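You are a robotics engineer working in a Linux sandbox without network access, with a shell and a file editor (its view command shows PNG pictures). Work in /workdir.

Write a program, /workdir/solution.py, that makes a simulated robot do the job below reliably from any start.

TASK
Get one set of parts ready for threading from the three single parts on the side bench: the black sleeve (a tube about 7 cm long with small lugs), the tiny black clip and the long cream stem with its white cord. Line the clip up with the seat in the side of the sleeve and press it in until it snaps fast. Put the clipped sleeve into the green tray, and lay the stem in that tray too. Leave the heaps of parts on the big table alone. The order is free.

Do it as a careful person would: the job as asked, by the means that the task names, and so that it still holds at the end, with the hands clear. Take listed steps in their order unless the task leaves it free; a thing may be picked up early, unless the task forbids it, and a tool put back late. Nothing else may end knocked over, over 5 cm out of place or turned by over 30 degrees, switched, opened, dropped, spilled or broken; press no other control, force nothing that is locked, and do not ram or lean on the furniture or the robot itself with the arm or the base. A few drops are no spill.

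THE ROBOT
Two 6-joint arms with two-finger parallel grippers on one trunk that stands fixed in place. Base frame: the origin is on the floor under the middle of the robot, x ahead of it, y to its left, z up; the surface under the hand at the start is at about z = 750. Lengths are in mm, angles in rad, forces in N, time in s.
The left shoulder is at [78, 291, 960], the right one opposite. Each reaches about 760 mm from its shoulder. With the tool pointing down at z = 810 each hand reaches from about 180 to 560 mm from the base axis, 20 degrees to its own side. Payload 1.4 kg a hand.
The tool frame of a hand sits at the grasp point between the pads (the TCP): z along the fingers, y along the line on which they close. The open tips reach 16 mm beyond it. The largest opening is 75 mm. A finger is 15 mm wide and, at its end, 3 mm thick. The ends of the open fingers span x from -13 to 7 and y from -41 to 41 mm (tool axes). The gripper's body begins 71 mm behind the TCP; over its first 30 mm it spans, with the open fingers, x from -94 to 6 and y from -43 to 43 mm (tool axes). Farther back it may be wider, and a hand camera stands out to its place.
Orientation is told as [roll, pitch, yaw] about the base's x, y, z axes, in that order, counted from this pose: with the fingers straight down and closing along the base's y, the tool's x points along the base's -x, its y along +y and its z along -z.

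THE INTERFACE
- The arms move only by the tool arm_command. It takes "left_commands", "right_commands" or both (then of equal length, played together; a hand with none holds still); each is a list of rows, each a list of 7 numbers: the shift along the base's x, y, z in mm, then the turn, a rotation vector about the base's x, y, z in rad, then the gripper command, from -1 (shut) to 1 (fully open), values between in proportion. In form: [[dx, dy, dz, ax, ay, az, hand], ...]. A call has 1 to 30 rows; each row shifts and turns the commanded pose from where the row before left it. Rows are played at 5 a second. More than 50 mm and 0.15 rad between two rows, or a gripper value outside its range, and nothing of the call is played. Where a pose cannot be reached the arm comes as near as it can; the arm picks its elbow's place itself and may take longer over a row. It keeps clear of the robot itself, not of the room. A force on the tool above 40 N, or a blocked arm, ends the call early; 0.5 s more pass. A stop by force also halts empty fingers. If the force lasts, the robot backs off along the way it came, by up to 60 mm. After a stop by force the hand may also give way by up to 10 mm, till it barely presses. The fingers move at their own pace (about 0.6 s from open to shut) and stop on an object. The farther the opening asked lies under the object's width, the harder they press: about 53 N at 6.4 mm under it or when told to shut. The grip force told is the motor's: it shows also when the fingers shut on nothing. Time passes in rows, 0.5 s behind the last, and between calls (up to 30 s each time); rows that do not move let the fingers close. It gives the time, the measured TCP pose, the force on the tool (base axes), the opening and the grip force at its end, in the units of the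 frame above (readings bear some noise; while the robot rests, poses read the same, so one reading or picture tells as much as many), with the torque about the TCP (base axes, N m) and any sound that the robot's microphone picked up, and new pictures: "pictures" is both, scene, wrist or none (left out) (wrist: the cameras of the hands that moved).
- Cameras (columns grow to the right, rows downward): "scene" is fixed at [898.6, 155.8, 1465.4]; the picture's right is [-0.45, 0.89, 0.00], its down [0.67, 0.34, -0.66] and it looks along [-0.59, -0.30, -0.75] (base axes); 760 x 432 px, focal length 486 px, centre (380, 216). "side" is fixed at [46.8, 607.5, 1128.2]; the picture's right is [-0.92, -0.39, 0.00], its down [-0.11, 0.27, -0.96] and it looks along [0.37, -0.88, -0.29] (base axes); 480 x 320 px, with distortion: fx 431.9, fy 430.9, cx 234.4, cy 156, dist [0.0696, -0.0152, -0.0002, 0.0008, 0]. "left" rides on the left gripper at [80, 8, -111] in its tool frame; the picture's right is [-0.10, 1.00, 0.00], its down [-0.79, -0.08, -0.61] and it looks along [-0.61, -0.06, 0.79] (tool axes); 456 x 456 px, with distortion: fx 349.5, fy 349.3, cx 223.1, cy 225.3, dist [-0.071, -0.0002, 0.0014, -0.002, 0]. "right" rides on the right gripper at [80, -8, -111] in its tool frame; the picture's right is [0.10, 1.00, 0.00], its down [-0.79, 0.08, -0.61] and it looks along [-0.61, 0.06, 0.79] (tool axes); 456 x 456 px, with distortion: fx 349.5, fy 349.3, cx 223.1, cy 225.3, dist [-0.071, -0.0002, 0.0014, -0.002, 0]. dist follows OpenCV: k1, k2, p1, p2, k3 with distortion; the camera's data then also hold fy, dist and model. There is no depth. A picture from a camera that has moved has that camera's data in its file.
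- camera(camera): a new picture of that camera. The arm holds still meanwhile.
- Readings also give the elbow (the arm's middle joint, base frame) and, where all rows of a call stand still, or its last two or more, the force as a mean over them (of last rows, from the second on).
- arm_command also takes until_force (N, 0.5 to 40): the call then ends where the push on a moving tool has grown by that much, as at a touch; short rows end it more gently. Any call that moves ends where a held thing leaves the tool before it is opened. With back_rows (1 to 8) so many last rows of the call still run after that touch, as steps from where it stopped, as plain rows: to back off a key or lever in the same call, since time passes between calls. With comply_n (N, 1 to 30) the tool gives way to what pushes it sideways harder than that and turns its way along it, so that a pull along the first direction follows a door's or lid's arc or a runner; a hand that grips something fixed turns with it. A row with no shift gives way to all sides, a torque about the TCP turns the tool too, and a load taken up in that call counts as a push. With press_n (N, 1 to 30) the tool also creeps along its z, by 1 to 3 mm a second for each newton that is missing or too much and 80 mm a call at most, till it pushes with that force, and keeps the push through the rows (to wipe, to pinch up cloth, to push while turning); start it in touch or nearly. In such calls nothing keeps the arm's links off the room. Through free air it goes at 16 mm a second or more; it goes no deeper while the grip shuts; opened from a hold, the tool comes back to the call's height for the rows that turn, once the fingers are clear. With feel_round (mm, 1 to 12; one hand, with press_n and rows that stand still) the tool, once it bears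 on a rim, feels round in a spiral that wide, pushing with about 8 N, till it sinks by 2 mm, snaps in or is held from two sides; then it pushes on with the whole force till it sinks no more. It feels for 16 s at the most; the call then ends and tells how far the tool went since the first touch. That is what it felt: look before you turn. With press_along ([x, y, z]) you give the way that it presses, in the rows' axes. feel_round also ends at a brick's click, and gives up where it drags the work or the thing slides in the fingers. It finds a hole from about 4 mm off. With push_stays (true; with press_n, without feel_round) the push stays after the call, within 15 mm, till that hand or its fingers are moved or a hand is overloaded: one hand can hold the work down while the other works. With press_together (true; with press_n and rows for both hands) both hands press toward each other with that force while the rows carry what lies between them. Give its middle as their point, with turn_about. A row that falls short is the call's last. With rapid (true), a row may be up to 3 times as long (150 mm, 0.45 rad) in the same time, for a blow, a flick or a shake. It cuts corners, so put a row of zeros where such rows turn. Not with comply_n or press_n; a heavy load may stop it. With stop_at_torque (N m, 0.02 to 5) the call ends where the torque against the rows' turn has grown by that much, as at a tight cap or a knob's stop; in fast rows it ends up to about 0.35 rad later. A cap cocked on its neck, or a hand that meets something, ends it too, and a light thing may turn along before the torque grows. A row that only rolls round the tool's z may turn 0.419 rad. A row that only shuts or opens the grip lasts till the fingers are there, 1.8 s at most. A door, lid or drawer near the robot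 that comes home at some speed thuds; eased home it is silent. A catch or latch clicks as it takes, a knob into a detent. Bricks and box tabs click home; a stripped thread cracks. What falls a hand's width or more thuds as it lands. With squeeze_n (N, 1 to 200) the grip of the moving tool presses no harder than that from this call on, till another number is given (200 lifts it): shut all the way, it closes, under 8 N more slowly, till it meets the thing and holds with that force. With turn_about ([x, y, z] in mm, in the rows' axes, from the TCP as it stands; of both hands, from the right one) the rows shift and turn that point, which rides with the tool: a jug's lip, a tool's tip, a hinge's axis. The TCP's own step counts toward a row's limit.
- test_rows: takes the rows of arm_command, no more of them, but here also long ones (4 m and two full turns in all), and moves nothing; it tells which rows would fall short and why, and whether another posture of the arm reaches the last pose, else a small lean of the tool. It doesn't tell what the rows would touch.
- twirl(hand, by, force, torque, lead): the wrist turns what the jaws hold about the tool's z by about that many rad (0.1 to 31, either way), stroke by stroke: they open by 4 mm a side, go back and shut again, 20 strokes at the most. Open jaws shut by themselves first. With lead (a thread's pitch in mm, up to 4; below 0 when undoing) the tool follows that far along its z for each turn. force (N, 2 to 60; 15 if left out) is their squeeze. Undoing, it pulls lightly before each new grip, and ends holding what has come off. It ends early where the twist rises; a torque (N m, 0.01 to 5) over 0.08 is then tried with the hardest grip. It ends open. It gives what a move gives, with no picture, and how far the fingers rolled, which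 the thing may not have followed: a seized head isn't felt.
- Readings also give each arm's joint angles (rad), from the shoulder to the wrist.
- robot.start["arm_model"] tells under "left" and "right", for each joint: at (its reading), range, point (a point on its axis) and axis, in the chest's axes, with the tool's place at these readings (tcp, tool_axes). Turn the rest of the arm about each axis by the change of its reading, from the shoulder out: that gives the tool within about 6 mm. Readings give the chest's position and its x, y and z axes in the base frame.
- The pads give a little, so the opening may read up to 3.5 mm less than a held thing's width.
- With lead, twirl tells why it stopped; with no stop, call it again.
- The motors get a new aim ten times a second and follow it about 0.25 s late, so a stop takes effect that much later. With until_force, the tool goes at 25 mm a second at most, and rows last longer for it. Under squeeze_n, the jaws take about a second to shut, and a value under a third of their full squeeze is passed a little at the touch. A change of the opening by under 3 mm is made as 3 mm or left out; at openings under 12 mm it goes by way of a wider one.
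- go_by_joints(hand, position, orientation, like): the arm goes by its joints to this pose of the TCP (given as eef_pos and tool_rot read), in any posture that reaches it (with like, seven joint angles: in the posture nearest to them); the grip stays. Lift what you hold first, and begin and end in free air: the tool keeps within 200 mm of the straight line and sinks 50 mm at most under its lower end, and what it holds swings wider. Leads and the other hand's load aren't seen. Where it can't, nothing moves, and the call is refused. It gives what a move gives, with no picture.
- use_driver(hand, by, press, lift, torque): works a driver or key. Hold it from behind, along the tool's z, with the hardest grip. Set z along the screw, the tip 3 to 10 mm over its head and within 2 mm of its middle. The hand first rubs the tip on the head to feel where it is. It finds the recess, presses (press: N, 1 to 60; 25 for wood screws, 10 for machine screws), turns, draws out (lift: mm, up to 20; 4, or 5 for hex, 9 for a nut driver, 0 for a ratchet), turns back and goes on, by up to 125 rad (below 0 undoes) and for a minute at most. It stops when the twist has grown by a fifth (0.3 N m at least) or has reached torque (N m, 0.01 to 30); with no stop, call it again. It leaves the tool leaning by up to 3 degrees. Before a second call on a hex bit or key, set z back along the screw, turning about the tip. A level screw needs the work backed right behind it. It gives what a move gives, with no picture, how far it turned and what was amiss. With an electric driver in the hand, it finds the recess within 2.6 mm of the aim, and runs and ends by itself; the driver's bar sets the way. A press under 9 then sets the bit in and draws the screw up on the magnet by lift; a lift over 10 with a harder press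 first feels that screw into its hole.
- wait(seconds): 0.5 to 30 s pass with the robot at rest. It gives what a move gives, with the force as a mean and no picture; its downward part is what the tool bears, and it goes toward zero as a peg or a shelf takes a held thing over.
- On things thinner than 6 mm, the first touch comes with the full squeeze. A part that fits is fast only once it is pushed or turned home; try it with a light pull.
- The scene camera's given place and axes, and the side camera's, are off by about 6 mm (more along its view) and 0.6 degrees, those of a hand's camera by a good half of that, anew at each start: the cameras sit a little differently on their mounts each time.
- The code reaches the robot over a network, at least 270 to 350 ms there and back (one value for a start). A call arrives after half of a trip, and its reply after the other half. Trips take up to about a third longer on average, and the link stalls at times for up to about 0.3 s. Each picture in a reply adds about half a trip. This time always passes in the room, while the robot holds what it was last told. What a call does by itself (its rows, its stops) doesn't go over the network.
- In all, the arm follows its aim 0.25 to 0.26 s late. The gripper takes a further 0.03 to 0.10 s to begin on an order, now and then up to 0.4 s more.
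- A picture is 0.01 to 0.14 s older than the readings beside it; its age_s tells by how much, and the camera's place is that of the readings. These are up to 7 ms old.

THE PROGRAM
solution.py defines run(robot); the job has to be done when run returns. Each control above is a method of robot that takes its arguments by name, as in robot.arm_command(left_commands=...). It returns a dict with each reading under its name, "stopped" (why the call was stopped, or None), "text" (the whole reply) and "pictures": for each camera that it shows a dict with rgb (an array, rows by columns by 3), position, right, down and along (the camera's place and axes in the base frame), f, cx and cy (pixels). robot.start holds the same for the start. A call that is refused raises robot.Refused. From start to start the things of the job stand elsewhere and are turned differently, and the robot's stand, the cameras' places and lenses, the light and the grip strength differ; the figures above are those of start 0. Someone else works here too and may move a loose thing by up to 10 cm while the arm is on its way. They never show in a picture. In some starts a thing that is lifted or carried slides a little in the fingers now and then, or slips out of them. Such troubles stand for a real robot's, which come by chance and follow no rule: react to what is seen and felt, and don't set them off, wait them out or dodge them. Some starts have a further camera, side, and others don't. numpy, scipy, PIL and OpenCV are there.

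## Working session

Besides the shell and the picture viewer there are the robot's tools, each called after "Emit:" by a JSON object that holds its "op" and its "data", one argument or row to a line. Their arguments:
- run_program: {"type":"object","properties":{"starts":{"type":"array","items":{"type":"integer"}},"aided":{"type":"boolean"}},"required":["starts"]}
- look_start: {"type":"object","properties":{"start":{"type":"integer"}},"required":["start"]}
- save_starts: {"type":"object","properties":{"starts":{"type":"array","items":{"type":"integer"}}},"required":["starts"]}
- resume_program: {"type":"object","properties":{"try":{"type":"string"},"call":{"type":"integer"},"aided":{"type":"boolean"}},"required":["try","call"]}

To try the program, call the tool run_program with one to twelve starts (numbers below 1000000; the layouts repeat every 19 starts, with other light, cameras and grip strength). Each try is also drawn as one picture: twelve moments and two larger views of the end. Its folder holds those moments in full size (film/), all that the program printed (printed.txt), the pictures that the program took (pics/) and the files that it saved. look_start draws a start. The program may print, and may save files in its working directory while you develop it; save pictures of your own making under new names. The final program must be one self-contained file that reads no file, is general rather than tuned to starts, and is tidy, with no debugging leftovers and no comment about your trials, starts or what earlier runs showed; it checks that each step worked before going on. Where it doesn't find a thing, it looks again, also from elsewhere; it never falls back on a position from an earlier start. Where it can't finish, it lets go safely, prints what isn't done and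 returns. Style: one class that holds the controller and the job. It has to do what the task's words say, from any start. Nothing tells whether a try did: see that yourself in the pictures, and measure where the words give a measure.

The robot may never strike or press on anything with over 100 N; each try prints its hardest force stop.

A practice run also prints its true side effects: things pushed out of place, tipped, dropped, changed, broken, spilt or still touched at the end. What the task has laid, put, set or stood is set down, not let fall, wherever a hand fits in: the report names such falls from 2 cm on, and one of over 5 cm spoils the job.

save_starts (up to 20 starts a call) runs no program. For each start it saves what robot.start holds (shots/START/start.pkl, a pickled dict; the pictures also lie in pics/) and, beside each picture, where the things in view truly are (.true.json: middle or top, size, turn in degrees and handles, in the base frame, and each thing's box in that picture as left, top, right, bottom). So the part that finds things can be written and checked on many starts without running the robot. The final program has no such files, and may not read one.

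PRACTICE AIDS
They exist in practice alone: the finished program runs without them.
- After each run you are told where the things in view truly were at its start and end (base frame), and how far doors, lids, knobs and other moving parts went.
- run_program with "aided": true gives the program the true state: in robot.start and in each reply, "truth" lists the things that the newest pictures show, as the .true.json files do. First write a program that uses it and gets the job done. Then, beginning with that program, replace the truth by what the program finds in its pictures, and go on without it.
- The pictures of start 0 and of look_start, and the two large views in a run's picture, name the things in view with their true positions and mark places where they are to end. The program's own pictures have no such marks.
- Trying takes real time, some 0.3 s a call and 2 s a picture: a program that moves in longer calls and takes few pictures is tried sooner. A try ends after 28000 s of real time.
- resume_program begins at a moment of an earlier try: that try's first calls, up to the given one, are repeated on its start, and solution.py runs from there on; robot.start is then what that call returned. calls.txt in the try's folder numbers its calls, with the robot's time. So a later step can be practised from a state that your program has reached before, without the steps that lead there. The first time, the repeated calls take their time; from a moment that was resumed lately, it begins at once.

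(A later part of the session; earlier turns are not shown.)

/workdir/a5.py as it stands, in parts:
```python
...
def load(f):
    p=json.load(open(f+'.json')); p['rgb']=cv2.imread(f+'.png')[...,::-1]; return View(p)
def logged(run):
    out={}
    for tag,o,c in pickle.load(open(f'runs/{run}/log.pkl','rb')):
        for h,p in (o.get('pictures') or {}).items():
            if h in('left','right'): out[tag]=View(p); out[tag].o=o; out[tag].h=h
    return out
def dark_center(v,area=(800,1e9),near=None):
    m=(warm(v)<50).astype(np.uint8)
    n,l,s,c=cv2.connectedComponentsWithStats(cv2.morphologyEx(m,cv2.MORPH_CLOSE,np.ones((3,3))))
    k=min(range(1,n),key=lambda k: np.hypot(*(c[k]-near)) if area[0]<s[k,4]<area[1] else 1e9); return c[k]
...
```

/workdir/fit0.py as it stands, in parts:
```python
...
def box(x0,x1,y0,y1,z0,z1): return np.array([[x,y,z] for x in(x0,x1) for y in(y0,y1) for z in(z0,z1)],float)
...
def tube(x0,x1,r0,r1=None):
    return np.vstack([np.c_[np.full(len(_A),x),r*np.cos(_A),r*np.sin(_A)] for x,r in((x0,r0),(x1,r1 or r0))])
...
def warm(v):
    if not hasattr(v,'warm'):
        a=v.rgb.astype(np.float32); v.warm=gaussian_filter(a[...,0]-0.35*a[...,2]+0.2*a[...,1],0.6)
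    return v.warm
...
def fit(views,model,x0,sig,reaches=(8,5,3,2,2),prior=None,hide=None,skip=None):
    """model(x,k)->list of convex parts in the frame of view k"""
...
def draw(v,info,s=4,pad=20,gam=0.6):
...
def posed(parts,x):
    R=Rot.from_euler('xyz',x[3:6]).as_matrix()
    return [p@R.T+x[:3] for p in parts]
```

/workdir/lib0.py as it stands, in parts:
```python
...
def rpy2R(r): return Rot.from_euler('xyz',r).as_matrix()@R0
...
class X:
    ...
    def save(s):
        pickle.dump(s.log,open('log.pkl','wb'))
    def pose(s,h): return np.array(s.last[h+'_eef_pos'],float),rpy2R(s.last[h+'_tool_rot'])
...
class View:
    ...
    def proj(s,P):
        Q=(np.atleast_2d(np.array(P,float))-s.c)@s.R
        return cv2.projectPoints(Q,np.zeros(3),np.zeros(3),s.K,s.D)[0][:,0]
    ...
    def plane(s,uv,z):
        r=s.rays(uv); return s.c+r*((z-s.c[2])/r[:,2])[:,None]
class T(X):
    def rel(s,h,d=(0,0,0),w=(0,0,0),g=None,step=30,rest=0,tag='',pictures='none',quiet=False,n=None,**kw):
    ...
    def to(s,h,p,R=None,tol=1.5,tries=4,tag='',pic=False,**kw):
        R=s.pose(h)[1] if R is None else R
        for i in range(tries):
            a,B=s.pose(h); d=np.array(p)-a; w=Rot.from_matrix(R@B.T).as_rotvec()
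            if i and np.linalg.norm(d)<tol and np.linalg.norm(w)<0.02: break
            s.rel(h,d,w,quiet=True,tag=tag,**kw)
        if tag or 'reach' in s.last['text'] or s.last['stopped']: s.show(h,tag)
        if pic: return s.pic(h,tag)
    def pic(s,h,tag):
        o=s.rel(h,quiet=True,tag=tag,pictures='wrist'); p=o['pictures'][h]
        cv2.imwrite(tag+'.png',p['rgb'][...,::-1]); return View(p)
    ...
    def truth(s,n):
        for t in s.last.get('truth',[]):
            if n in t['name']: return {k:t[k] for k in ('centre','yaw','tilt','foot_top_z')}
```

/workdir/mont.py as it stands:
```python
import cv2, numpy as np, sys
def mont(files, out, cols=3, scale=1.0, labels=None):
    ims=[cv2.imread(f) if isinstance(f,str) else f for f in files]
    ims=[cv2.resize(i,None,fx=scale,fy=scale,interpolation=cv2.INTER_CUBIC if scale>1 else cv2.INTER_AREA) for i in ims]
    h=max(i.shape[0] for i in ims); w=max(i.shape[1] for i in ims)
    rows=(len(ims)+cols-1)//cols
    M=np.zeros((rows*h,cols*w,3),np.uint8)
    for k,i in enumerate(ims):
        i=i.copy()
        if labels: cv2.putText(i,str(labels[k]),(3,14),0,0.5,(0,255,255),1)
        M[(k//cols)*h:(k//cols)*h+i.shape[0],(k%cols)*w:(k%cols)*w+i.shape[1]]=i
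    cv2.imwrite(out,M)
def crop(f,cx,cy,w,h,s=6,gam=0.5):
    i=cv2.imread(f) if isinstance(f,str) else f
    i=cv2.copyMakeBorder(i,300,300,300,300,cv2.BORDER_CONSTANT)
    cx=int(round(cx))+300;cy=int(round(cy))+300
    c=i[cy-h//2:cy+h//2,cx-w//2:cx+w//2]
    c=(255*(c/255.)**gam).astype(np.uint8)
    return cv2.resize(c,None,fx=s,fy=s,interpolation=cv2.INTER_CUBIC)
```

View /workdir/v/a.png

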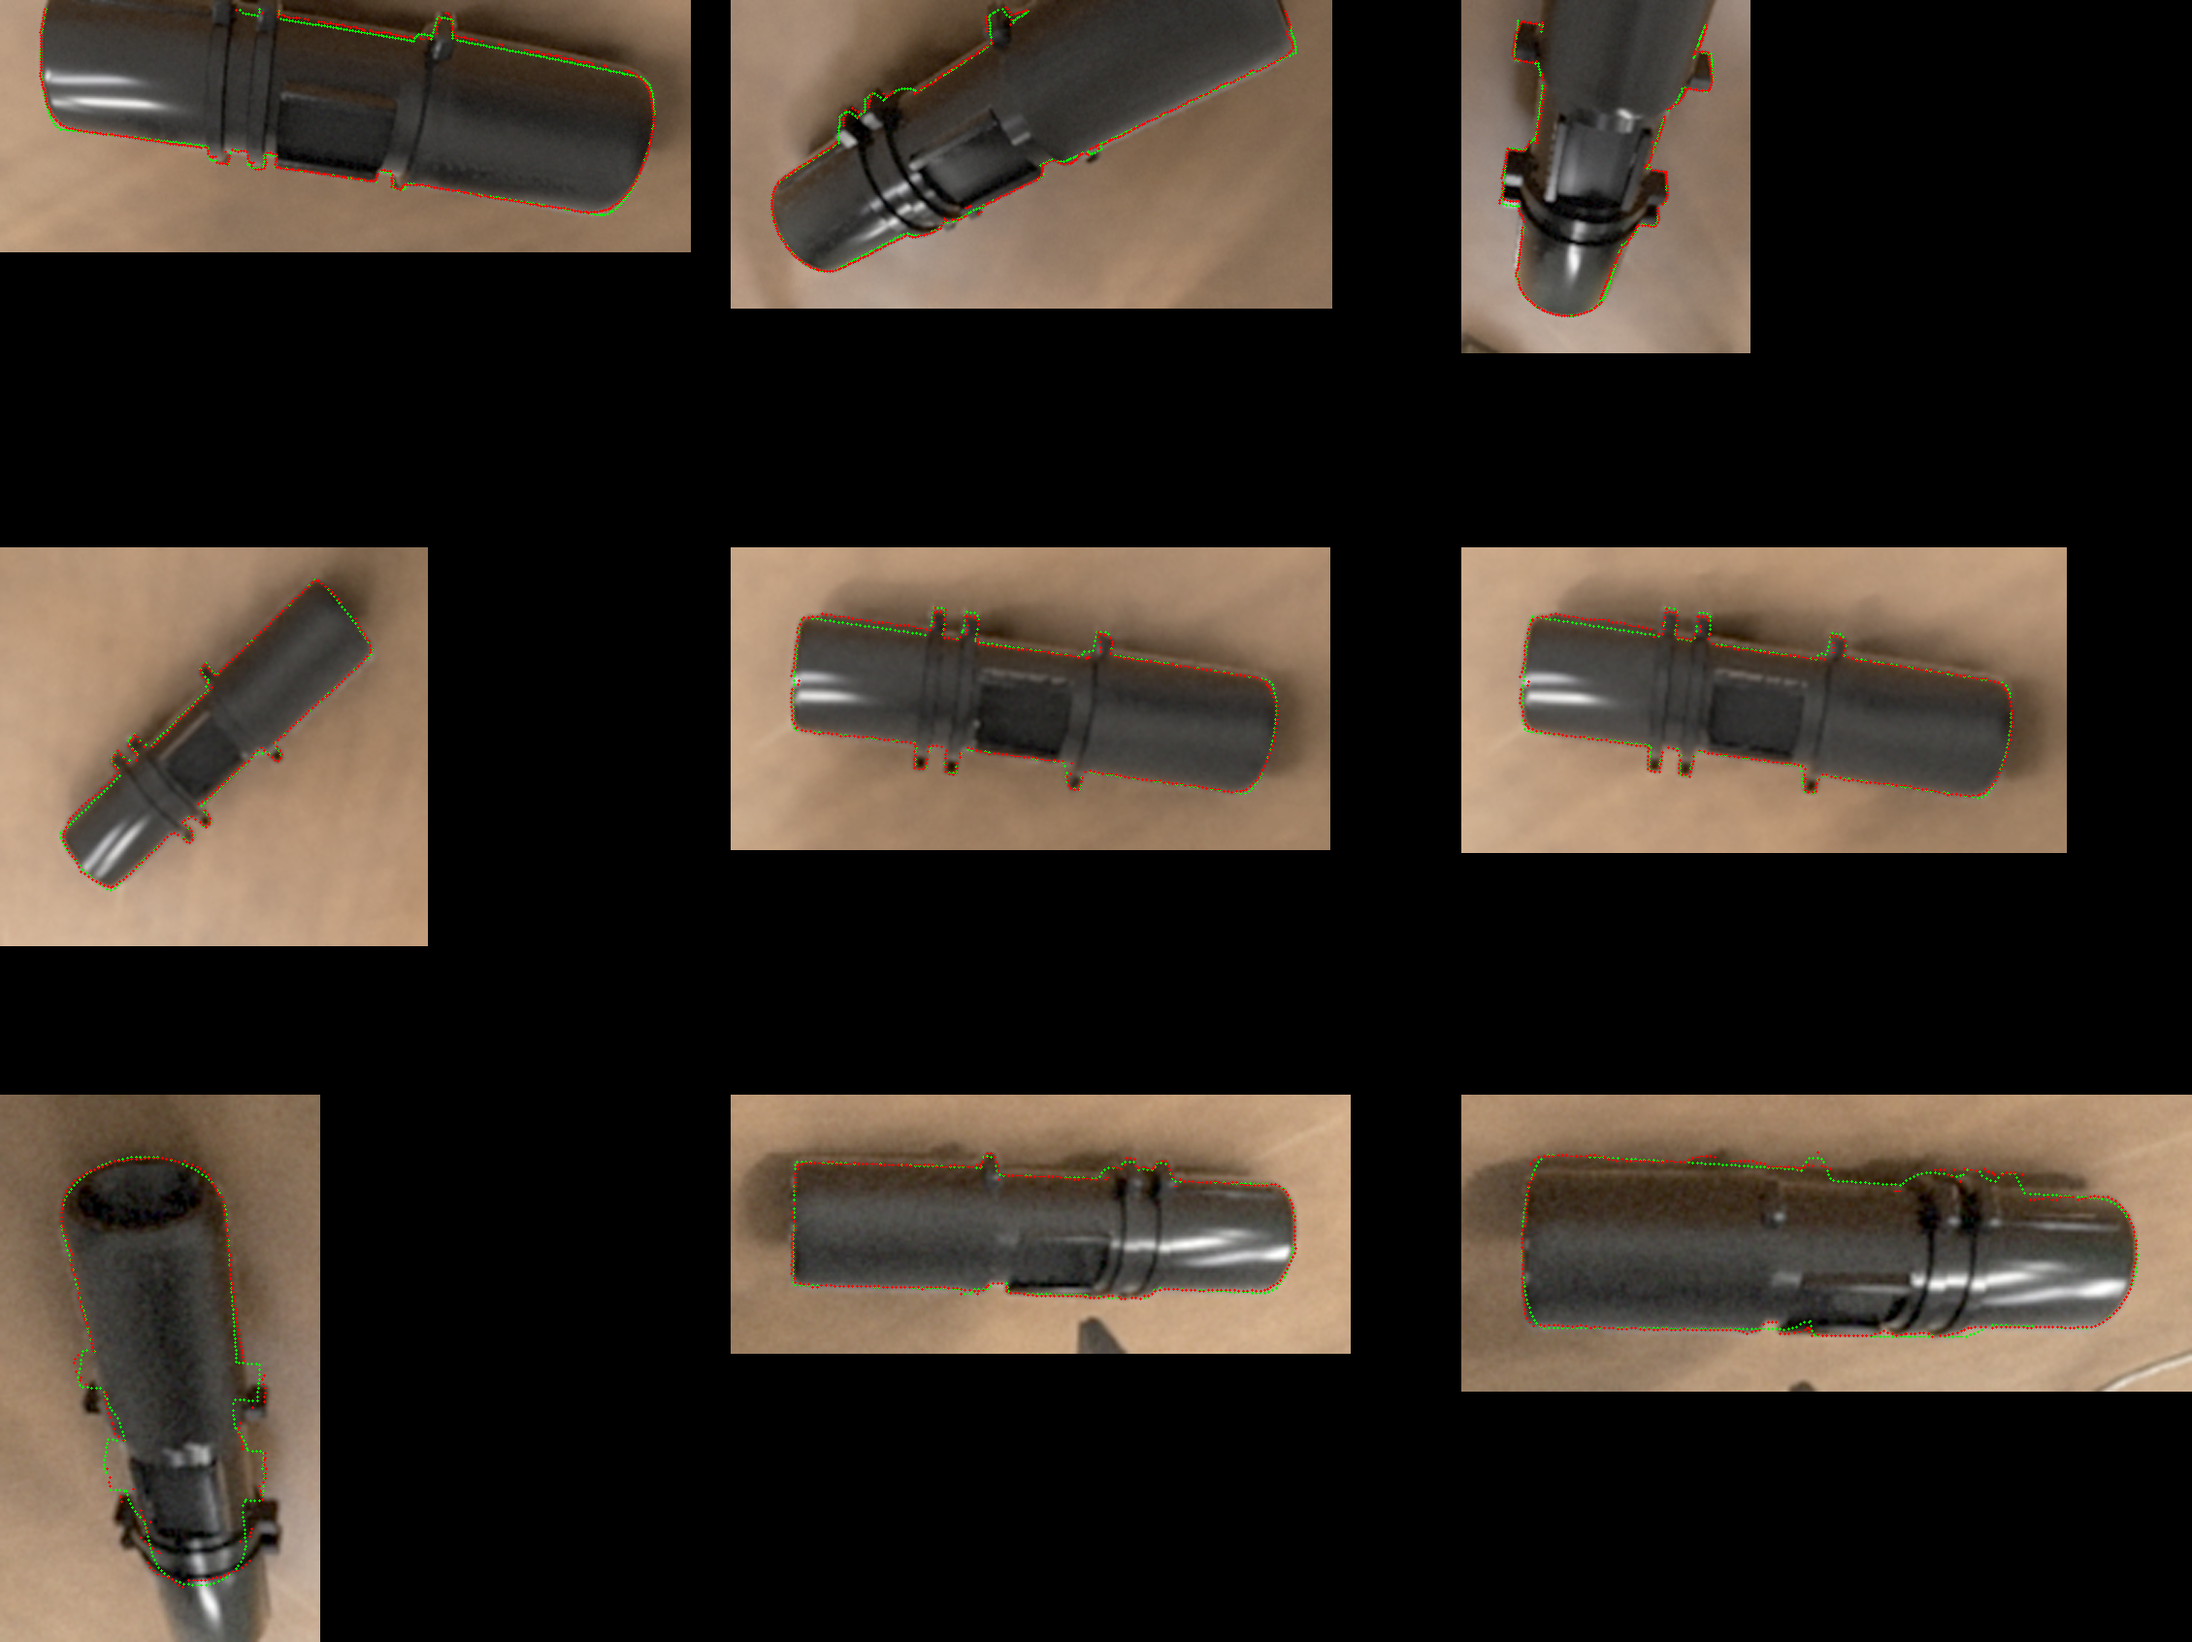

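```bash
cd /workdir; cat > a6.py <<'EOF'
exec(open('a5.py').read().split("if __name__")[0])
def toolview(v,o,h):
    import copy
    p=np.array(o[h+'_eef_pos']); R=rpy2R(o[h+'_tool_rot']); w=copy.copy(v); w.c=R.T@(v.c-p); w.R=R.T@v.R; w.gap=o[h+'_finger_gap']; return w
def fingers(d,gap):
    t0,t1,xn,xf,sl,dg=d; out=[]
    for s in(-1,1):
        g=gap/2+dg
        out.append(np.array([[x,s*(g+t),z] for z,th,xs in((16,t0,(xn,xf)),(-4,t1,(xn,xf-20*sl))) for x in xs for t in(0,th)]))
    return out
def shift(parts,y):
    R=Rot.from_rotvec(y[3:6]).as_matrix(); c=np.array([80,0,-111.])
    return [(p-c)@R.T+c+y[:3] for p in parts]
if __name__=='__main__':
    V=[]
    for s in range(19):
        st=pickle.load(open(f'shots/{s}/start.pkl','rb'))
        for h in('left','right'): V.append(toolview(View(st['pictures'][h]),st,h))
    d0=[1.9,5,6,-4,1,0]; X=[];W=[]
    def skipper(V): return lambda k,q,n: q[:,1]>np.where(q[:,0]<223,q[q[:,0]<223,1].min(),q[q[:,0]>=223,1].min() if (q[:,0]>=223).any() else 0)+26
    for v in V:
        x,sd,sc,info=fit([v],lambda x,k:shift(fingers(d0,v.gap),x),np.zeros(6),[3,3,3,.005,.005,.005],(16,12,8,5,3,2),skip=skipper([v]))
        if sc>0.75: X.append(x); W.append(v)
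    print(len(W),np.mean(X,0),np.std(X,0))
    n=6
    L=logged('005_start0'); ex=[toolview(L[t],L[t].o,'left') for t in 'cd']; 
    W+=ex; idx=list(range(len(W)-2))+[0,0]; m=len(W)-2
    x,sd,sc,info=fit(W,lambda x,k:shift(fingers(x[:n],W[k].gap),x[n+6*idx[k]:n+6*idx[k]+6]),np.r_[d0,np.ravel(X)],[1,1,2,2,.3,1]+[2,2,2,.005,.005,.005]*m,(4,3,2,2,2),prior=np.r_[d0,np.zeros(6*m)],skip=skipper(W))
    print(x[:n],sd[:n],sc); Y=x[n:].reshape(-1,6); print(Y.mean(0),Y.std(0),Y[0])
    mont([draw(W[k],info[k],3) for k in(0,1,5,8,-2,-1)],'v/a.png',2)
    V=logged('007_start0'); V=[V[t] for t in 'abcd']+[L['a'],L['c'],L['d']]; X=[]
    clip=lambda d:[box(-6,6,-d[0],d[0],0,d[1])]
    for v in V:
        x=np.array([330,70,750,0,0,np.radians(-3)]); x[:2]=v.plane([dark_center(v,(100,3000),v.proj(x[:3])[0])],752.5)[0,:2]
        x,sd,sc,info=fit([v],lambda x,k:posed(clip([4,5]),x),x,[8,8,3,.03,.03,.1],(10,8,5,3,2)); X.append(x)
    n=2
    x,sd,sc,info=fit(V,lambda x,k:posed(clip(x[:n]),x[n+6*k:n+6*k+6]),np.r_[4,5,np.ravel(X)],[1]*n+[8,8,3,.03,.03,.1]*len(V),(4,3,3,2,2,2),prior=np.r_[4,5,[330,70,750,0,0,0]*len(V)])
    print(x[:n],sd[:n],sc)
    for k in range(len(V)): y=x[n+6*k:n+6*k+6]; print(y[:3],np.degrees(y[3:]))
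    mont([draw(v,i,4,10) for k,(v,i) in enumerate(zip(V,info))],'v/b.png',4)
EOF
time python3 a6.py
```

```text
11 [ 2.08 -0.04 -1.55  0.   -0.   -0.  ] [2.18 1.41 2.51 0.   0.   0.  ]
[ 2.76  6.28  6.59 -3.85  1.05  0.06] [0.06 0.06 0.59 0.68 0.27 0.06] 0.9312280416488647
[ 0.07 -0.07 -1.44  0.   -0.   -0.  ] [2.13 1.32 2.51 0.   0.   0.  ] [-1.43 -0.22 -4.27 -0.   -0.   -0.  ]
[3.93 4.96] [0.04 0.07] 0.7993955016136169
[339.35  72.2  744.24] [-0.41  2.01 -1.22]
[333.77  77.69 745.84] [ 0.5   1.33 -2.51]
[327.33  77.53 746.36] [ 0.34  0.54 -3.14]
[322.16  72.99 745.88] [-0.95 -0.01 -3.09]
[342.93  60.75 748.53] [ 0.14 -2.01 -5.49]
[333.6   73.33 748.93] [0.06 0.07 0.62]
[334.    71.7  748.37] [ 0.13  0.13 -4.73]
real	0m1.490s
user	0m2.095s
sys	0m0.128s
```

View /workdir/v/a.png

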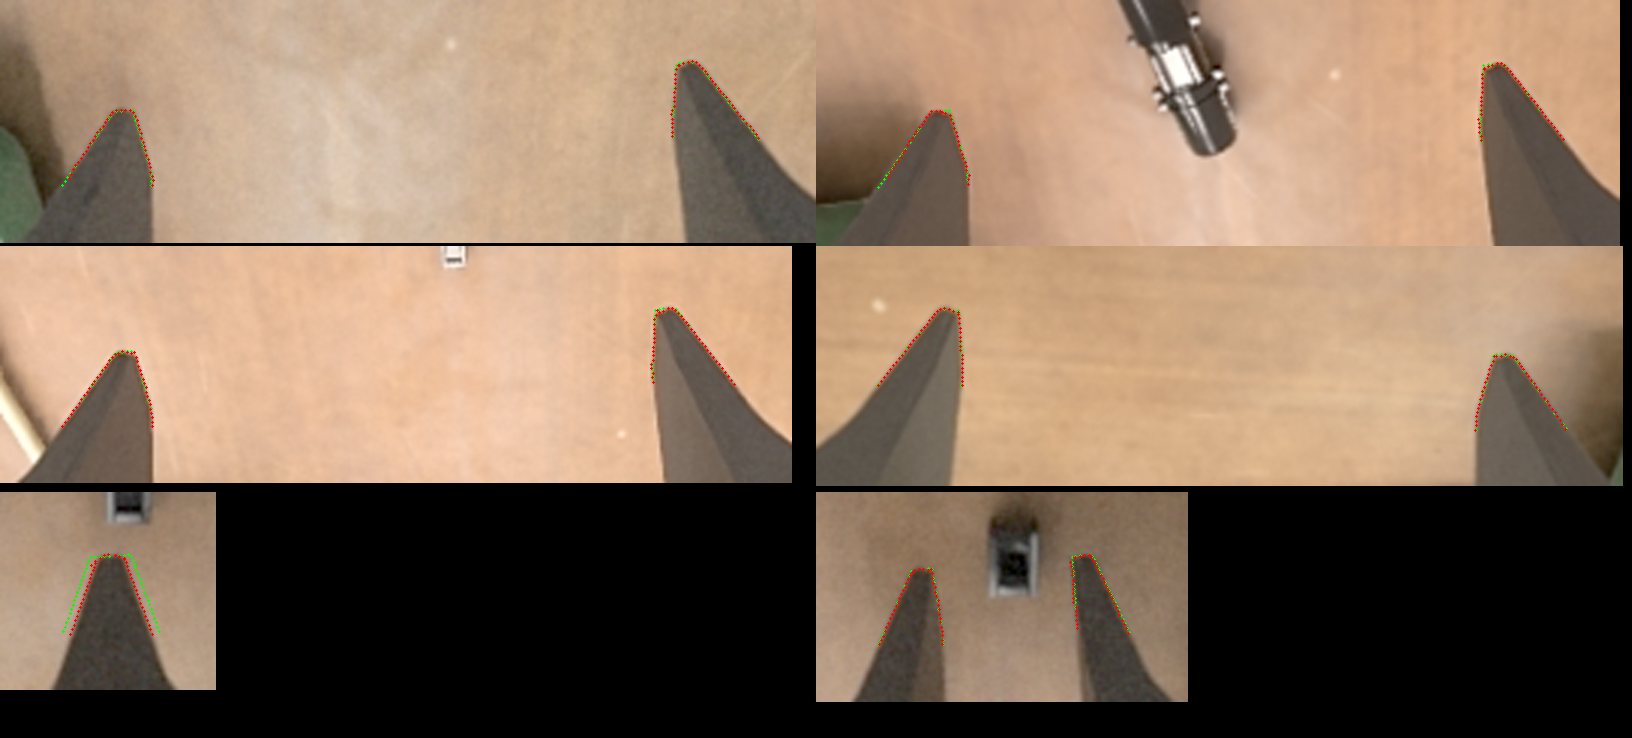

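```bash
cd /workdir; cat > mod0.py <<'EOF'
np.set_printoptions(linewidth=200,suppress=True,precision=2)
def sleeve(d=(8.4,7.5,-6.65,10.6,15.2,-8.4,8.8,11.1,2.2,0.8,7.7,8.1,-4.0,8.1)):
    r1,r2,x1,xa,xb,xc,rr,ly,lz,lw,r3,rail,s0,s1=d
    P=[tube(-34,x1,r1),tube(x1,xb,r2),tube(xb,34,r2,r3),tube(xa-lw,xa+lw,rr),tube(xb-lw,xb+lw,rr)]
    P+=[box(x-lw,x+lw,-ly,ly,-lz,lz) for x in(xa,xb,xc)]+[box(s0,s1,-4.2,4.2,0,rail)]
    return P
SLEEVE=sleeve(); CLIP=[box(-6,6,-4,4,-2.5,2.5)]
def fingers(gap,d=(2.76,6.28,6.6,-3.85,1.05,0.06)):
    t0,t1,xn,xf,sl,dg=d; out=[]
    for s in(-1,1):
        g=gap/2+dg
        out.append(np.array([[x,s*(g+t),z] for z,th,xs in((16,t0,(xn,xf)),(-4,t1,(xn,xf-20*sl))) for x in xs for t in(0,th)]))
    return out
def bigfingers(gap):
    return [np.array([[x,s*(gap/2+t),z] for z,th,xs in((-4,6.3,(6.6,-25)),(-60,32,(6.6,-70))) for x in xs for t in(0,th)]) for s in(-1,1)]
def toolview(v,o,h):
    import copy
    p=np.array(o[h+'_eef_pos']); R=rpy2R(o[h+'_tool_rot']); w=copy.copy(v); w.c=R.T@(v.c-p); w.R=R.T@v.R; w.gap=o[h+'_finger_gap']; return w
def dark_center(v,area=(800,1e9),near=None):
    m=(warm(v)<50).astype(np.uint8)
    n,l,s,c=cv2.connectedComponentsWithStats(cv2.morphologyEx(m,cv2.MORPH_CLOSE,np.ones((3,3))))
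    k=min(range(1,n),key=lambda k: np.hypot(*(c[k]-near)) if area[0]<s[k,4]<area[1] else 1e9); return c[k]
def tipskip(k,q,n): return q[:,1]>q[:,1].min()+38
def calib(x,h,v):
    w=toolview(v,x.last,h)
    y,sd,sc,info=fit([w],lambda y,k:[p+y for p in fingers(w.gap)],np.zeros(3),[3,3,3],(16,12,8,5,3,2),skip=tipskip)
    print('finger off',y,sd,sc); return y
def hidden(x,h,off):
    p,R=x.pose(h); g=x.last[h+'_finger_gap']
    return [(f+off)@R.T+p for f in fingers(g)+bigfingers(g)]
def see(x,h,v,parts,y0,sig,off,tag,reaches=(12,8,5,3,2,2),more=()):
    H=hidden(x,h,off)+list(more)
    y,sd,sc,info=fit([v],lambda y,k:posed(parts,y),y0,sig,reaches,hide=lambda y,k:H)
    print(tag,y[:3],np.degrees(y[3:]),sd[:3],np.degrees(sd[3:]),round(sc,2)); cv2.imwrite('fit_'+tag+'.png',draw(v,info[0]))
    return y
EOF
cat > e6.py <<'EOF'
def run(robot):
    x=T(robot); h='right'
    x.to('left',[250,420,980],rpy2R([0,0,0]),tries=1)
    v=x.to(h,[335,70,800],rpy2R([0,0,0]),pic=True,tag='a')
    off=calib(x,h,v)
    y=np.array([330,70,752.5,0,0,0]); y[:3]=v.plane([dark_center(v,(100,3000),v.proj(y[:3])[0])],752.5)[0]
    y=see(x,h,v,CLIP,y,[8,8,4,.04,.04,.1],off,'a')
    R=rpy2R([0,0,y[5]]); tip=off+[1.4,0,16]
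    v=x.to(h,y[:3]+[0,0,6]-R@tip,R,g=-0.45,pic=True,tag='b')
    y=see(x,h,v,CLIP,y,[8,8,3,.04,.04,.1],off,'b')
    x.to(h,y[:3]+[0,0,3]-R@tip,R,tag='c',tol=0.7)
    for i in range(8): x.rel(h,[0,0,-2],tag='dn')
    v=x.pic(h,'d')
    y=see(x,h,v,CLIP,y,[8,8,3,.04,.04,.1],off,'d')
    p,R=x.pose(h); print('tip',p+R@tip)
    x.save()
EOF
cat lib0.py fit0.py mod0.py e6.py > solution.py
```

```text
(no output)
```

Emit:
{"op": "run_program", "data": {
  "starts": [0],
  "aided": true
}}

```text
start 0: the program ran to its end; ended at 27 s after 20 calls; force stops 0; side effects: none; picture: runs/008_start0/film.png
truly, at the start (base frame, mm): spare black sleeve middle [294.0, -32.0, 758.0], turned -39.0 degrees; green tray middle [575.0, -173.0, 776.0], turned 2.0 degrees; spare stem middle [439.0, -74.0, 754.0], turned 10.0 degrees; loose clip middle [330.0, 70.0, 752.0], turned 180.0 degrees; stem's tied cord middle [339.0, -191.0, 752.0]
truly, at the end (base frame, mm): spare black sleeve middle [294.0, -32.0, 758.0], turned -39.0 degrees; green tray middle [575.0, -173.0, 776.0], turned 2.0 degrees; spare stem middle [439.0, -74.0, 754.0], turned 10.0 degrees; loose clip middle [330.0, 70.0, 752.0], turned 180.0 degrees; stem's tied cord middle [339.0, -191.0, 752.0]
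a r 7.2 [335.0, 70.2, 800.1] [ 0.1 -0.2 -0.1] F [0.2, -0.2, 0.7] gap 75.0 0.1
finger off [-2.08 -3.77  1.68] [0.09 0.05 0.21] 0.918367326259613
a [332.77  65.78 748.59] [-0.2   0.03 -2.42] [1.4  0.14 2.63] [2.16 2.29 1.44] 0.81
b r 11.2 [332.7, 68.9, 771.6] [-0.1  0.  -2.5] F [0.2, 0.2, 1.1] gap 20.2 0.1
b [334.7   66.21 746.66] [-0.31  0.15 -2.78] [1.57 0.13 2.35] [2.08 2.28 1.38] 0.54
c r 16.9 [333.0, 68.0, 767.6] [-0.4  0.5 -2.4] F [3.4, 3.0, 3.3] gap 20.2 0.8
dn r 18.0 [333.1, 67.9, 767.4] [-0.4  0.6 -2.4] F [-1.4, -1.4, 2.7] gap 20.2 0.8
dn r 19.1 [333.0, 67.9, 767.4] [-0.4  0.6 -2.4] F [0.7, 2.0, 4.9] gap 20.2 0.5
dn r 20.1 [333.0, 67.9, 767.2] [-0.4  0.6 -2.4] F [-1.5, -0.1, 5.1] gap 20.4 1.2
dn r 21.2 [333.0, 67.9, 767.1] [-0.4  0.6 -2.4] F [-1.2, -1.3, 6.1] gap 20.4 0.2
dn r 22.3 [332.9, 68.4, 767.2] [-0.4  0.6 -2.4] F [-2.8, -2.8, 5.8] gap 20.4 0.9
dn r 23.4 [332.8, 68.4, 767.1] [-0.4  0.6 -2.4] F [-2.9, -2.8, 7.6] gap 20.4 0.7
dn r 24.5 [332.7, 68.5, 766.9] [-0.4  0.6 -2.4] F [-4.0, -6.0, 8.5] gap 20.4 1.3
dn r 25.6 [333.0, 68.3, 766.9] [-0.3  0.7 -2.4] F [-2.7, -1.2, 8.5] gap 20.4 1.1
d [336.39  66.29 744.37] [ 0.87  0.29 -2.73] [1.66 0.13 2.44] [1.85 2.29 1.59] 0.53
tip [333.31  64.43 749.33]
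```

```bash
cd /workdir; cat > e6.py <<'EOF'
def pick(x,h,lift=0):
    v=x.to(h,[335,70,800],rpy2R([0,0,0]),pic=True,tag='a')
    off=calib(x,h,v)
    y=np.array([330,70,752.5,0,0,0]); y[:3]=v.plane([dark_center(v,(100,3000),v.proj(y[:3])[0])],752.5)[0]
    y=see(x,h,v,CLIP,y,[8,8,0,.0,.0,.1],off,'a')
    R=rpy2R([0,0,y[5]]); tip=off+[1.4,0,16]
    v=x.to(h,y[:3]+[0,0,4]-R@tip,R,g=-0.45,pic=True,tag='b')
    y=see(x,h,v,CLIP,y,[8,8,0,.0,.0,.1],off,'b')
    x.to(h,y[:3]+[0,0,1]-R@tip,R,tag='c',tol=0.7)
    x.rel(h,[0,0,-7],tag='dn')
    z0=x.pose(h)[0][2]
    while x.pose(h)[0][2]<z0+lift-0.3: x.rel(h,[0,0,1.0],quiet=True)
    v=x.pic(h,'d')
    y=see(x,h,v,CLIP,y,[8,8,0,.0,.0,.1],off,'d')
    p,R=x.pose(h); print('tip',p+R@tip,'z0',z0,p[2]); yc=y[:3]
    x.rel(h,g=-1,rest=5,squeeze_n=20,tag='shut'); x.pic(h,'e')
    p,R=x.pose(h); print(x.truth('clip'))
    v=x.to(h,p+[0,0,35],tag='f',pic=True); print(x.truth('clip'))
    w=toolview(v,x.last,h); H=[f+off for f in fingers(w.gap)+bigfingers(w.gap)]
    c=np.r_[R.T@(yc-p),0,0,0]; c[1]=off[1]; print('in hand',c[:3]-off)
    c,sd,sc,info=fit([w],lambda y,k:posed(CLIP,y)+H[:2],c,[3,1,0,0,0,0],(5,3,2),skip=tipskip); print('in hand',c[:3]-off,sd,sc)
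    cv2.imwrite('fit_f.png',draw(w,info[0]))
    return off,c[:3]
def over(x,h,off,c,yaw,dx=0,dy=0):
    x.to(h,[320,20,800],rpy2R([0,0,yaw/2]),tries=1)
    v=x.to(h,np.array([294,-32,805])+15*np.array([np.cos(yaw),np.sin(yaw),0]),rpy2R([0,0,yaw]),pic=True,tag='g')
    y=np.array([294,-32,758.4,0,0,np.radians(-41)])
    y=see(x,h,v,SLEEVE,y,[8,8,3,.05,.05,.1],off,'g',(20,15,10,8,5,3,2,2))
    for i,hh in enumerate((8,3,3,3)):
        Rs=Rot.from_euler('xyz',y[3:]).as_matrix(); seat=y[:3]+Rs@[2+dx,dy,8.1]
        R=rpy2R([0,0,y[5]+np.pi*round((yaw-y[5])/np.pi)])
        v=x.to(h,seat+[0,0,hh+2.5]-R@c,R,pic=True,tag=f'h{i}',tol=0.6)
        y=see(x,h,v,SLEEVE,y,[8,8,3,.05,.05,.1],off,f'h{i}',(6,4,3,2,2))
        p,R=x.pose(h); Rs=Rot.from_euler('xyz',y[3:]).as_matrix(); print('clip in sleeve',Rs.T@(p+R@c-y[:3]),x.truth('clip'))
    return y
def run(robot):
    x=T(robot); h='right'
    x.to('left',[250,420,980],rpy2R([0,0,0]),tries=1)
    off,c=pick(x,h,1.5)
    y=over(x,h,off,c,np.radians(141))
    for i in range(8):
        x.rel(h,[0,0,-5],tag='dn',pictures='wrist'); print('   ',x.truth('clip'),x.truth('sleeve'))
    x.pic(h,'i')
    x.rel(h,g=-0.6,rest=3,tag='open')
    x.to(h,x.pose(h)[0]+[0,0,30],pic=True,tag='j');print('   ',x.truth('clip'),x.truth('sleeve'))
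    x.save()
EOF
cat lib0.py fit0.py mod0.py e6.py > solution.py
```

```text
(no output)
```

Emit:
{"op": "run_program", "data": {
  "starts": [0],
  "aided": true
}}

```text
start 0: the program ran to its end; ended at 87 s after 66 calls; force stops 0; side effects: none; picture: runs/009_start0/film.png
truly, at the start (base frame, mm): spare black sleeve middle [294.0, -32.0, 758.0], turned -39.0 degrees; green tray middle [575.0, -173.0, 776.0], turned 2.0 degrees; spare stem middle [439.0, -74.0, 754.0], turned 10.0 degrees; loose clip middle [330.0, 70.0, 752.0], turned 180.0 degrees; stem's tied cord middle [339.0, -191.0, 752.0]
truly, at the end (base frame, mm): spare black sleeve middle [293.0, -29.0, 758.0], turned -39.0 degrees; green tray middle [575.0, -173.0, 776.0], turned 2.0 degrees; spare stem middle [439.0, -74.0, 754.0], turned 10.0 degrees; loose clip middle [294.0, -30.0, 768.0], turned -38.0 degrees; stem's tied cord middle [339.0, -191.0, 752.0]
1.0]}
dn r 69.1 [292.6, -35.2, 783.8] [ -0.1   0.1 140.2] F [-1.3, -1.2, 0.9] gap 6.3 42.5
    {'centre': [292.0, -32.0, 769.0], 'yaw': -37.0, 'tilt': 1, 'foot_top_z': [766.0, 771.0]} {'centre': [291.0, -31.0, 758.0], 'yaw': -39.0, 'tilt': 0, 'foot_top_z': [750.0, 767.0]}
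dn r 70.3 [293.5, -34.0, 783.6] [ -0.5   0.  140.2] F [-0.7, -1.5, 3.0] gap 6.3 42.6
    {'centre': [293.0, -30.0, 769.0], 'yaw': -37.0, 'tilt': 2, 'foot_top_z': [766.0, 771.0]} {'centre': [292.0, -29.0, 758.0], 'yaw': -39.0, 'tilt': 0, 'foot_top_z': [750.0, 767.0]}
dn r 71.6 [293.4, -33.9, 783.3] [ -0.5   0.1 140.2] F [0.2, -0.3, 6.6] gap 6.3 42.2
    {'centre': [293.0, -30.0, 769.0], 'yaw': -37.0, 'tilt': 2, 'foot_top_z': [766.0, 771.0]} {'centre': [292.0, -29.0, 758.0], 'yaw': -39.0, 'tilt': 0, 'foot_top_z': [750.0, 767.0]}
dn r 72.8 [293.6, -33.8, 782.9] [ -0.5   0.1 140.2] F [-1.6, -2.2, 9.7] gap 6.3 42.2
    {'centre': [293.0, -30.0, 769.0], 'yaw': -37.0, 'tilt': 2, 'foot_top_z': [766.0, 771.0]} {'centre': [292.0, -29.0, 758.0], 'yaw': -39.0, 'tilt': 0, 'foot_top_z': [750.0, 767.0]}
dn r 74.2 [293.6, -33.6, 782.6] [ -0.6   0.3 140. ] F [-2.7, -3.4, 12.2] gap 6.3 42.7
    {'centre': [293.0, -30.0, 768.0], 'yaw': -38.0, 'tilt': 2, 'foot_top_z': [766.0, 771.0]} {'centre': [292.0, -29.0, 758.0], 'yaw': -39.0, 'tilt': 0, 'foot_top_z': [750.0, 767.0]}
dn r 75.5 [294.3, -33.9, 782.3] [ -0.6   0.5 139.9] F [-3.5, -3.0, 15.7] gap 6.3 42.2
    {'centre': [294.0, -30.0, 768.0], 'yaw': -38.0, 'tilt': 2, 'foot_top_z': [766.0, 771.0]} {'centre': [292.0, -29.0, 758.0], 'yaw': -39.0, 'tilt': 0, 'foot_top_z': [750.0, 767.0]}
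dn r 76.8 [294.5, -34.0, 782.0] [ -0.7   1.2 140. ] F [-4.6, -4.1, 19.1] gap 6.3 43.0
    {'centre': [294.0, -30.0, 768.0], 'yaw': -37.0, 'tilt': 2, 'foot_top_z': [766.0, 771.0]} {'centre': [292.0, -29.0, 758.0], 'yaw': -39.0, 'tilt': 0, 'foot_top_z': [750.0, 767.0]}
dn r 78.0 [294.8, -33.9, 781.6] [ -0.7   1.3 140. ] F [-5.0, -2.7, 21.2] gap 6.3 42.7
    {'centre': [294.0, -30.0, 768.0], 'yaw': -37.0, 'tilt': 2, 'foot_top_z': [766.0, 771.0]} {'centre': [292.0, -29.0, 758.0], 'yaw': -39.0, 'tilt': 0, 'foot_top_z': [750.0, 767.0]}
open r 81.4 [298.0, -30.4, 781.8] [ -1.6   1.5 140.1] F [-3.7, -1.7, 20.6] gap 15.6 0.7
j r 85.9 [298.8, -27.6, 814.7] [ -2.1   1.1 140.1] F [-0.2, -1.0, -0.9] gap 15.3 0.0
    {'centre': [294.0, -30.0, 768.0], 'yaw': -38.0, 'tilt': 0, 'foot_top_z': [765.0, 770.0]} {'centre': [293.0, -29.0, 758.0], 'yaw': -39.0, 'tilt': 0, 'foot_top_z': [750.0, 767.0]}
```

```bash
cd /workdir; head -32 runs/009_start0/printed.txt | cut -c1-200; python3 -c "
from mont import *
d='runs/009_start0/'
mont([crop(d+t+'.png',228,190,200,200,2.5,0.55) for t in ('d','e','f','g','h0','h3','i','j')],'v/a.png',4,1,('d','e','f','g','h0','h3','i','j'))
"
```

```text
a r 7.2 [335.0, 70.8, 801.1] [ 0.1 -0.3 -0.1] F [-6.1, -7.6, 0.5] gap 75.0 0.1
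finger off [-2.07 -3.89  1.75] [0.09 0.05 0.22] 0.907216489315033
a [330.42  65.68 752.5 ] [ 0.    0.   -0.49] [0.13 0.11 0.  ] [0.   0.   1.69] 0.71
b r 12.8 [328.2, 67.6, 773.0] [-0.5  0.3 -0.4] F [-4.4, -5.1, 0.3] gap 20.2 0.0
b [329.86  66.86 752.5 ] [ 0.    0.   -2.13] [0.16 0.1  0.  ] [0.   0.   1.41] 0.5
c r 15.2 [329.2, 70.8, 771.6] [-0.2  0.1 -0.4] F [-3.6, -6.1, 1.0] gap 20.2 0.1
dn r 16.3 [329.1, 71.4, 767.6] [-0.3  0.2 -0.4] F [-0.6, -2.2, 2.3] gap 20.2 0.4
d [329.69  66.94 752.5 ] [ 0.    0.   -0.78] [0.13 0.12 0.  ] [0.   0.   1.86] 0.4
tip [330.41  68.74 751.36] z0 767.6 769.1
shut r 27.2 [329.8, 72.5, 768.6] [-0.2  0.1 -0.7] F [-1.1, -1.5, 0.8] gap 6.3 42.4
{'centre': [330.0, 72.0, 753.0], 'yaw': -178.0, 'tilt': 0, 'foot_top_z': [750.0, 755.0]}
f r 33.1 [328.5, 71.5, 804.3] [-0.2  0.2 -0.7] F [-3.8, -5.9, 0.0] gap 6.3 42.7
{'centre': [329.0, 71.0, 788.0], 'yaw': -178.0, 'tilt': 0, 'foot_top_z': [786.0, 791.0]}
in hand [ 2.08  0.   14.37]
in hand [ 2.2  -0.42 14.37] [0.15 0.38 0.   0.   0.   0.  ] 0.7654133439064026
g r 43.5 [283.1, -21.1, 806.7] [ -0.4   0.  141.3] F [-0.1, -1.0, -0.9] gap 6.3 42.6
g [294.19 -32.78 755.86] [ -1.16  -1.66 -41.53] [0.14 0.08 0.46] [1.04 0.72 0.14] 0.85
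h0 r 49.4 [291.8, -39.1, 788.4] [  0.5   0.2 138.4] F [-0.1, 0.4, 0.2] gap 6.3 42.2
h0 [295.38 -32.86 755.1 ] [ -0.75  -1.59 -41.43] [0.17 0.17 0.48] [1.03 0.64 0.22] 0.87
clip in sleeve [ 2.11 -3.1  17.05] {'centre': [291.0, -35.0, 773.0], 'yaw': -39.0, 'tilt': 1, 'foot_top_z': [770.0, 776.0]}
h1 r 55.0 [293.5, -37.0, 784.2] [  0.    0.  138.7] F [-1.9, -2.0, 0.9] gap 6.3 42.5
h1 [295.82 -32.93 755.06] [ -0.83  -1.4  -41.69] [0.18 0.17 0.47] [1.09 0.62 0.24] 0.89
clip in sleeve [ 1.39 -0.46 12.98] {'centre': [292.0, -32.0, 769.0], 'yaw': -39.0, 'tilt': 1, 'foot_top_z': [766.0, 772.0]}
h2 r 60.7 [295.4, -36.5, 784.9] [ -0.2   0.  138.2] F [-0.1, 0.1, -0.3] gap 6.3 42.4
h2 [294.37 -31.47 755.61] [ -0.22  -1.57 -40.29] [0.21 0.2  0.51] [1.26 0.6  0.35] 0.85
clip in sleeve [ 4.64  1.13 13.07] {'centre': [294.0, -32.0, 770.0], 'yaw': -39.0, 'tilt': 1, 'foot_top_z': [767.0, 772.0]}
h3 r 66.7 [291.8, -36.9, 784.1] [  0.3   0.1 140. ] F [1.2, -0.5, -1.9] gap 6.3 41.9
h3 [290.63 -32.22 755.43] [ -0.61  -1.54 -42.07] [0.2  0.17 0.48] [1.22 0.6  0.3 ] 0.85
clip in sleeve [ 4.35  1.41 12.43] {'centre': [292.0, -34.0, 769.0], 'yaw': -38.0, 'tilt': 1, 'foot_top_z': [766.0, 771.0]}
dn r 69.1 [292.6, -35.2, 783.8] [ -0.1   0.1 140.2] F [-1.3, -1.2, 0.9] gap 6.3 42.5
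    {'centre': [292.0, -32.0, 769.0], 'yaw': -37.0, 'tilt': 1, 'foot_top_z': [766.0, 771.0]} {'centre': [291.0, -31.0, 758.0], 'yaw': -39.0, 'tilt': 0, 'foot_top_z': [750.0, 767.0]}
dn r 70.3 [293.5, -34.0, 783.6] [ -0.5   0.  140.2] F [-0.7, -1.5, 3.0] gap 6.3 42.6
```

View /workdir/v/a.png

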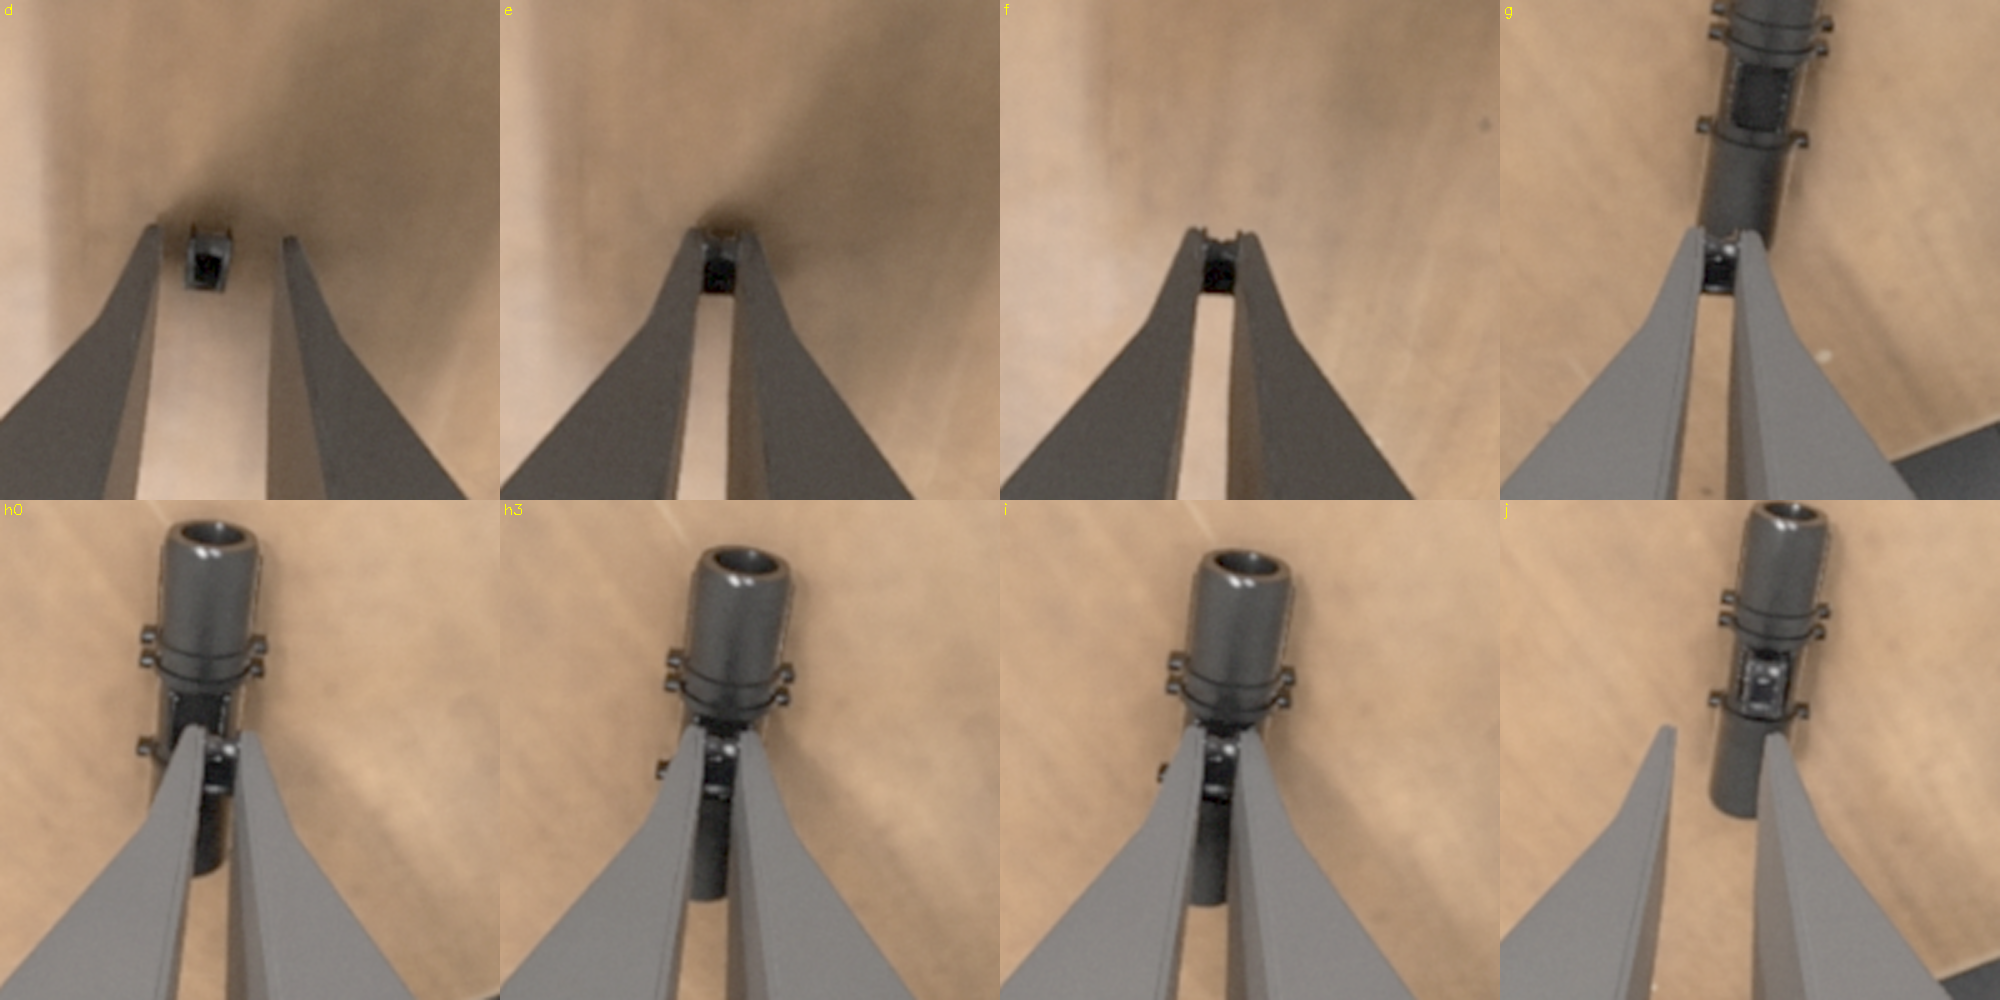

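```bash
cd /workdir; tail -9 runs/009_start0/calls.txt; cat > e7.py <<'EOF'
def run(robot):
    x=T(robot); h='right'; x.g[h]=-1
    for i in range(4):
        x.rel(h,[0,0,-8],tag='dn',pictures='wrist'); print('   ',x.truth('clip'),x.truth('sleeve'))
    for i in range(4):
        x.rel(h,[0,0,20],tag='up',pictures='wrist'); print('   ',x.truth('clip'),x.truth('sleeve'))
    x.save()
EOF
cat lib0.py fit0.py mod0.py e7.py > solution.py
```

```text
58 76.8 s arm_command
59 78.0 s arm_command
60 79.3 s arm_command
61 81.4 s arm_command
62 82.6 s arm_command
63 83.7 s arm_command
64 84.8 s arm_command
65 85.9 s arm_command
66 87.0 s arm_command
```

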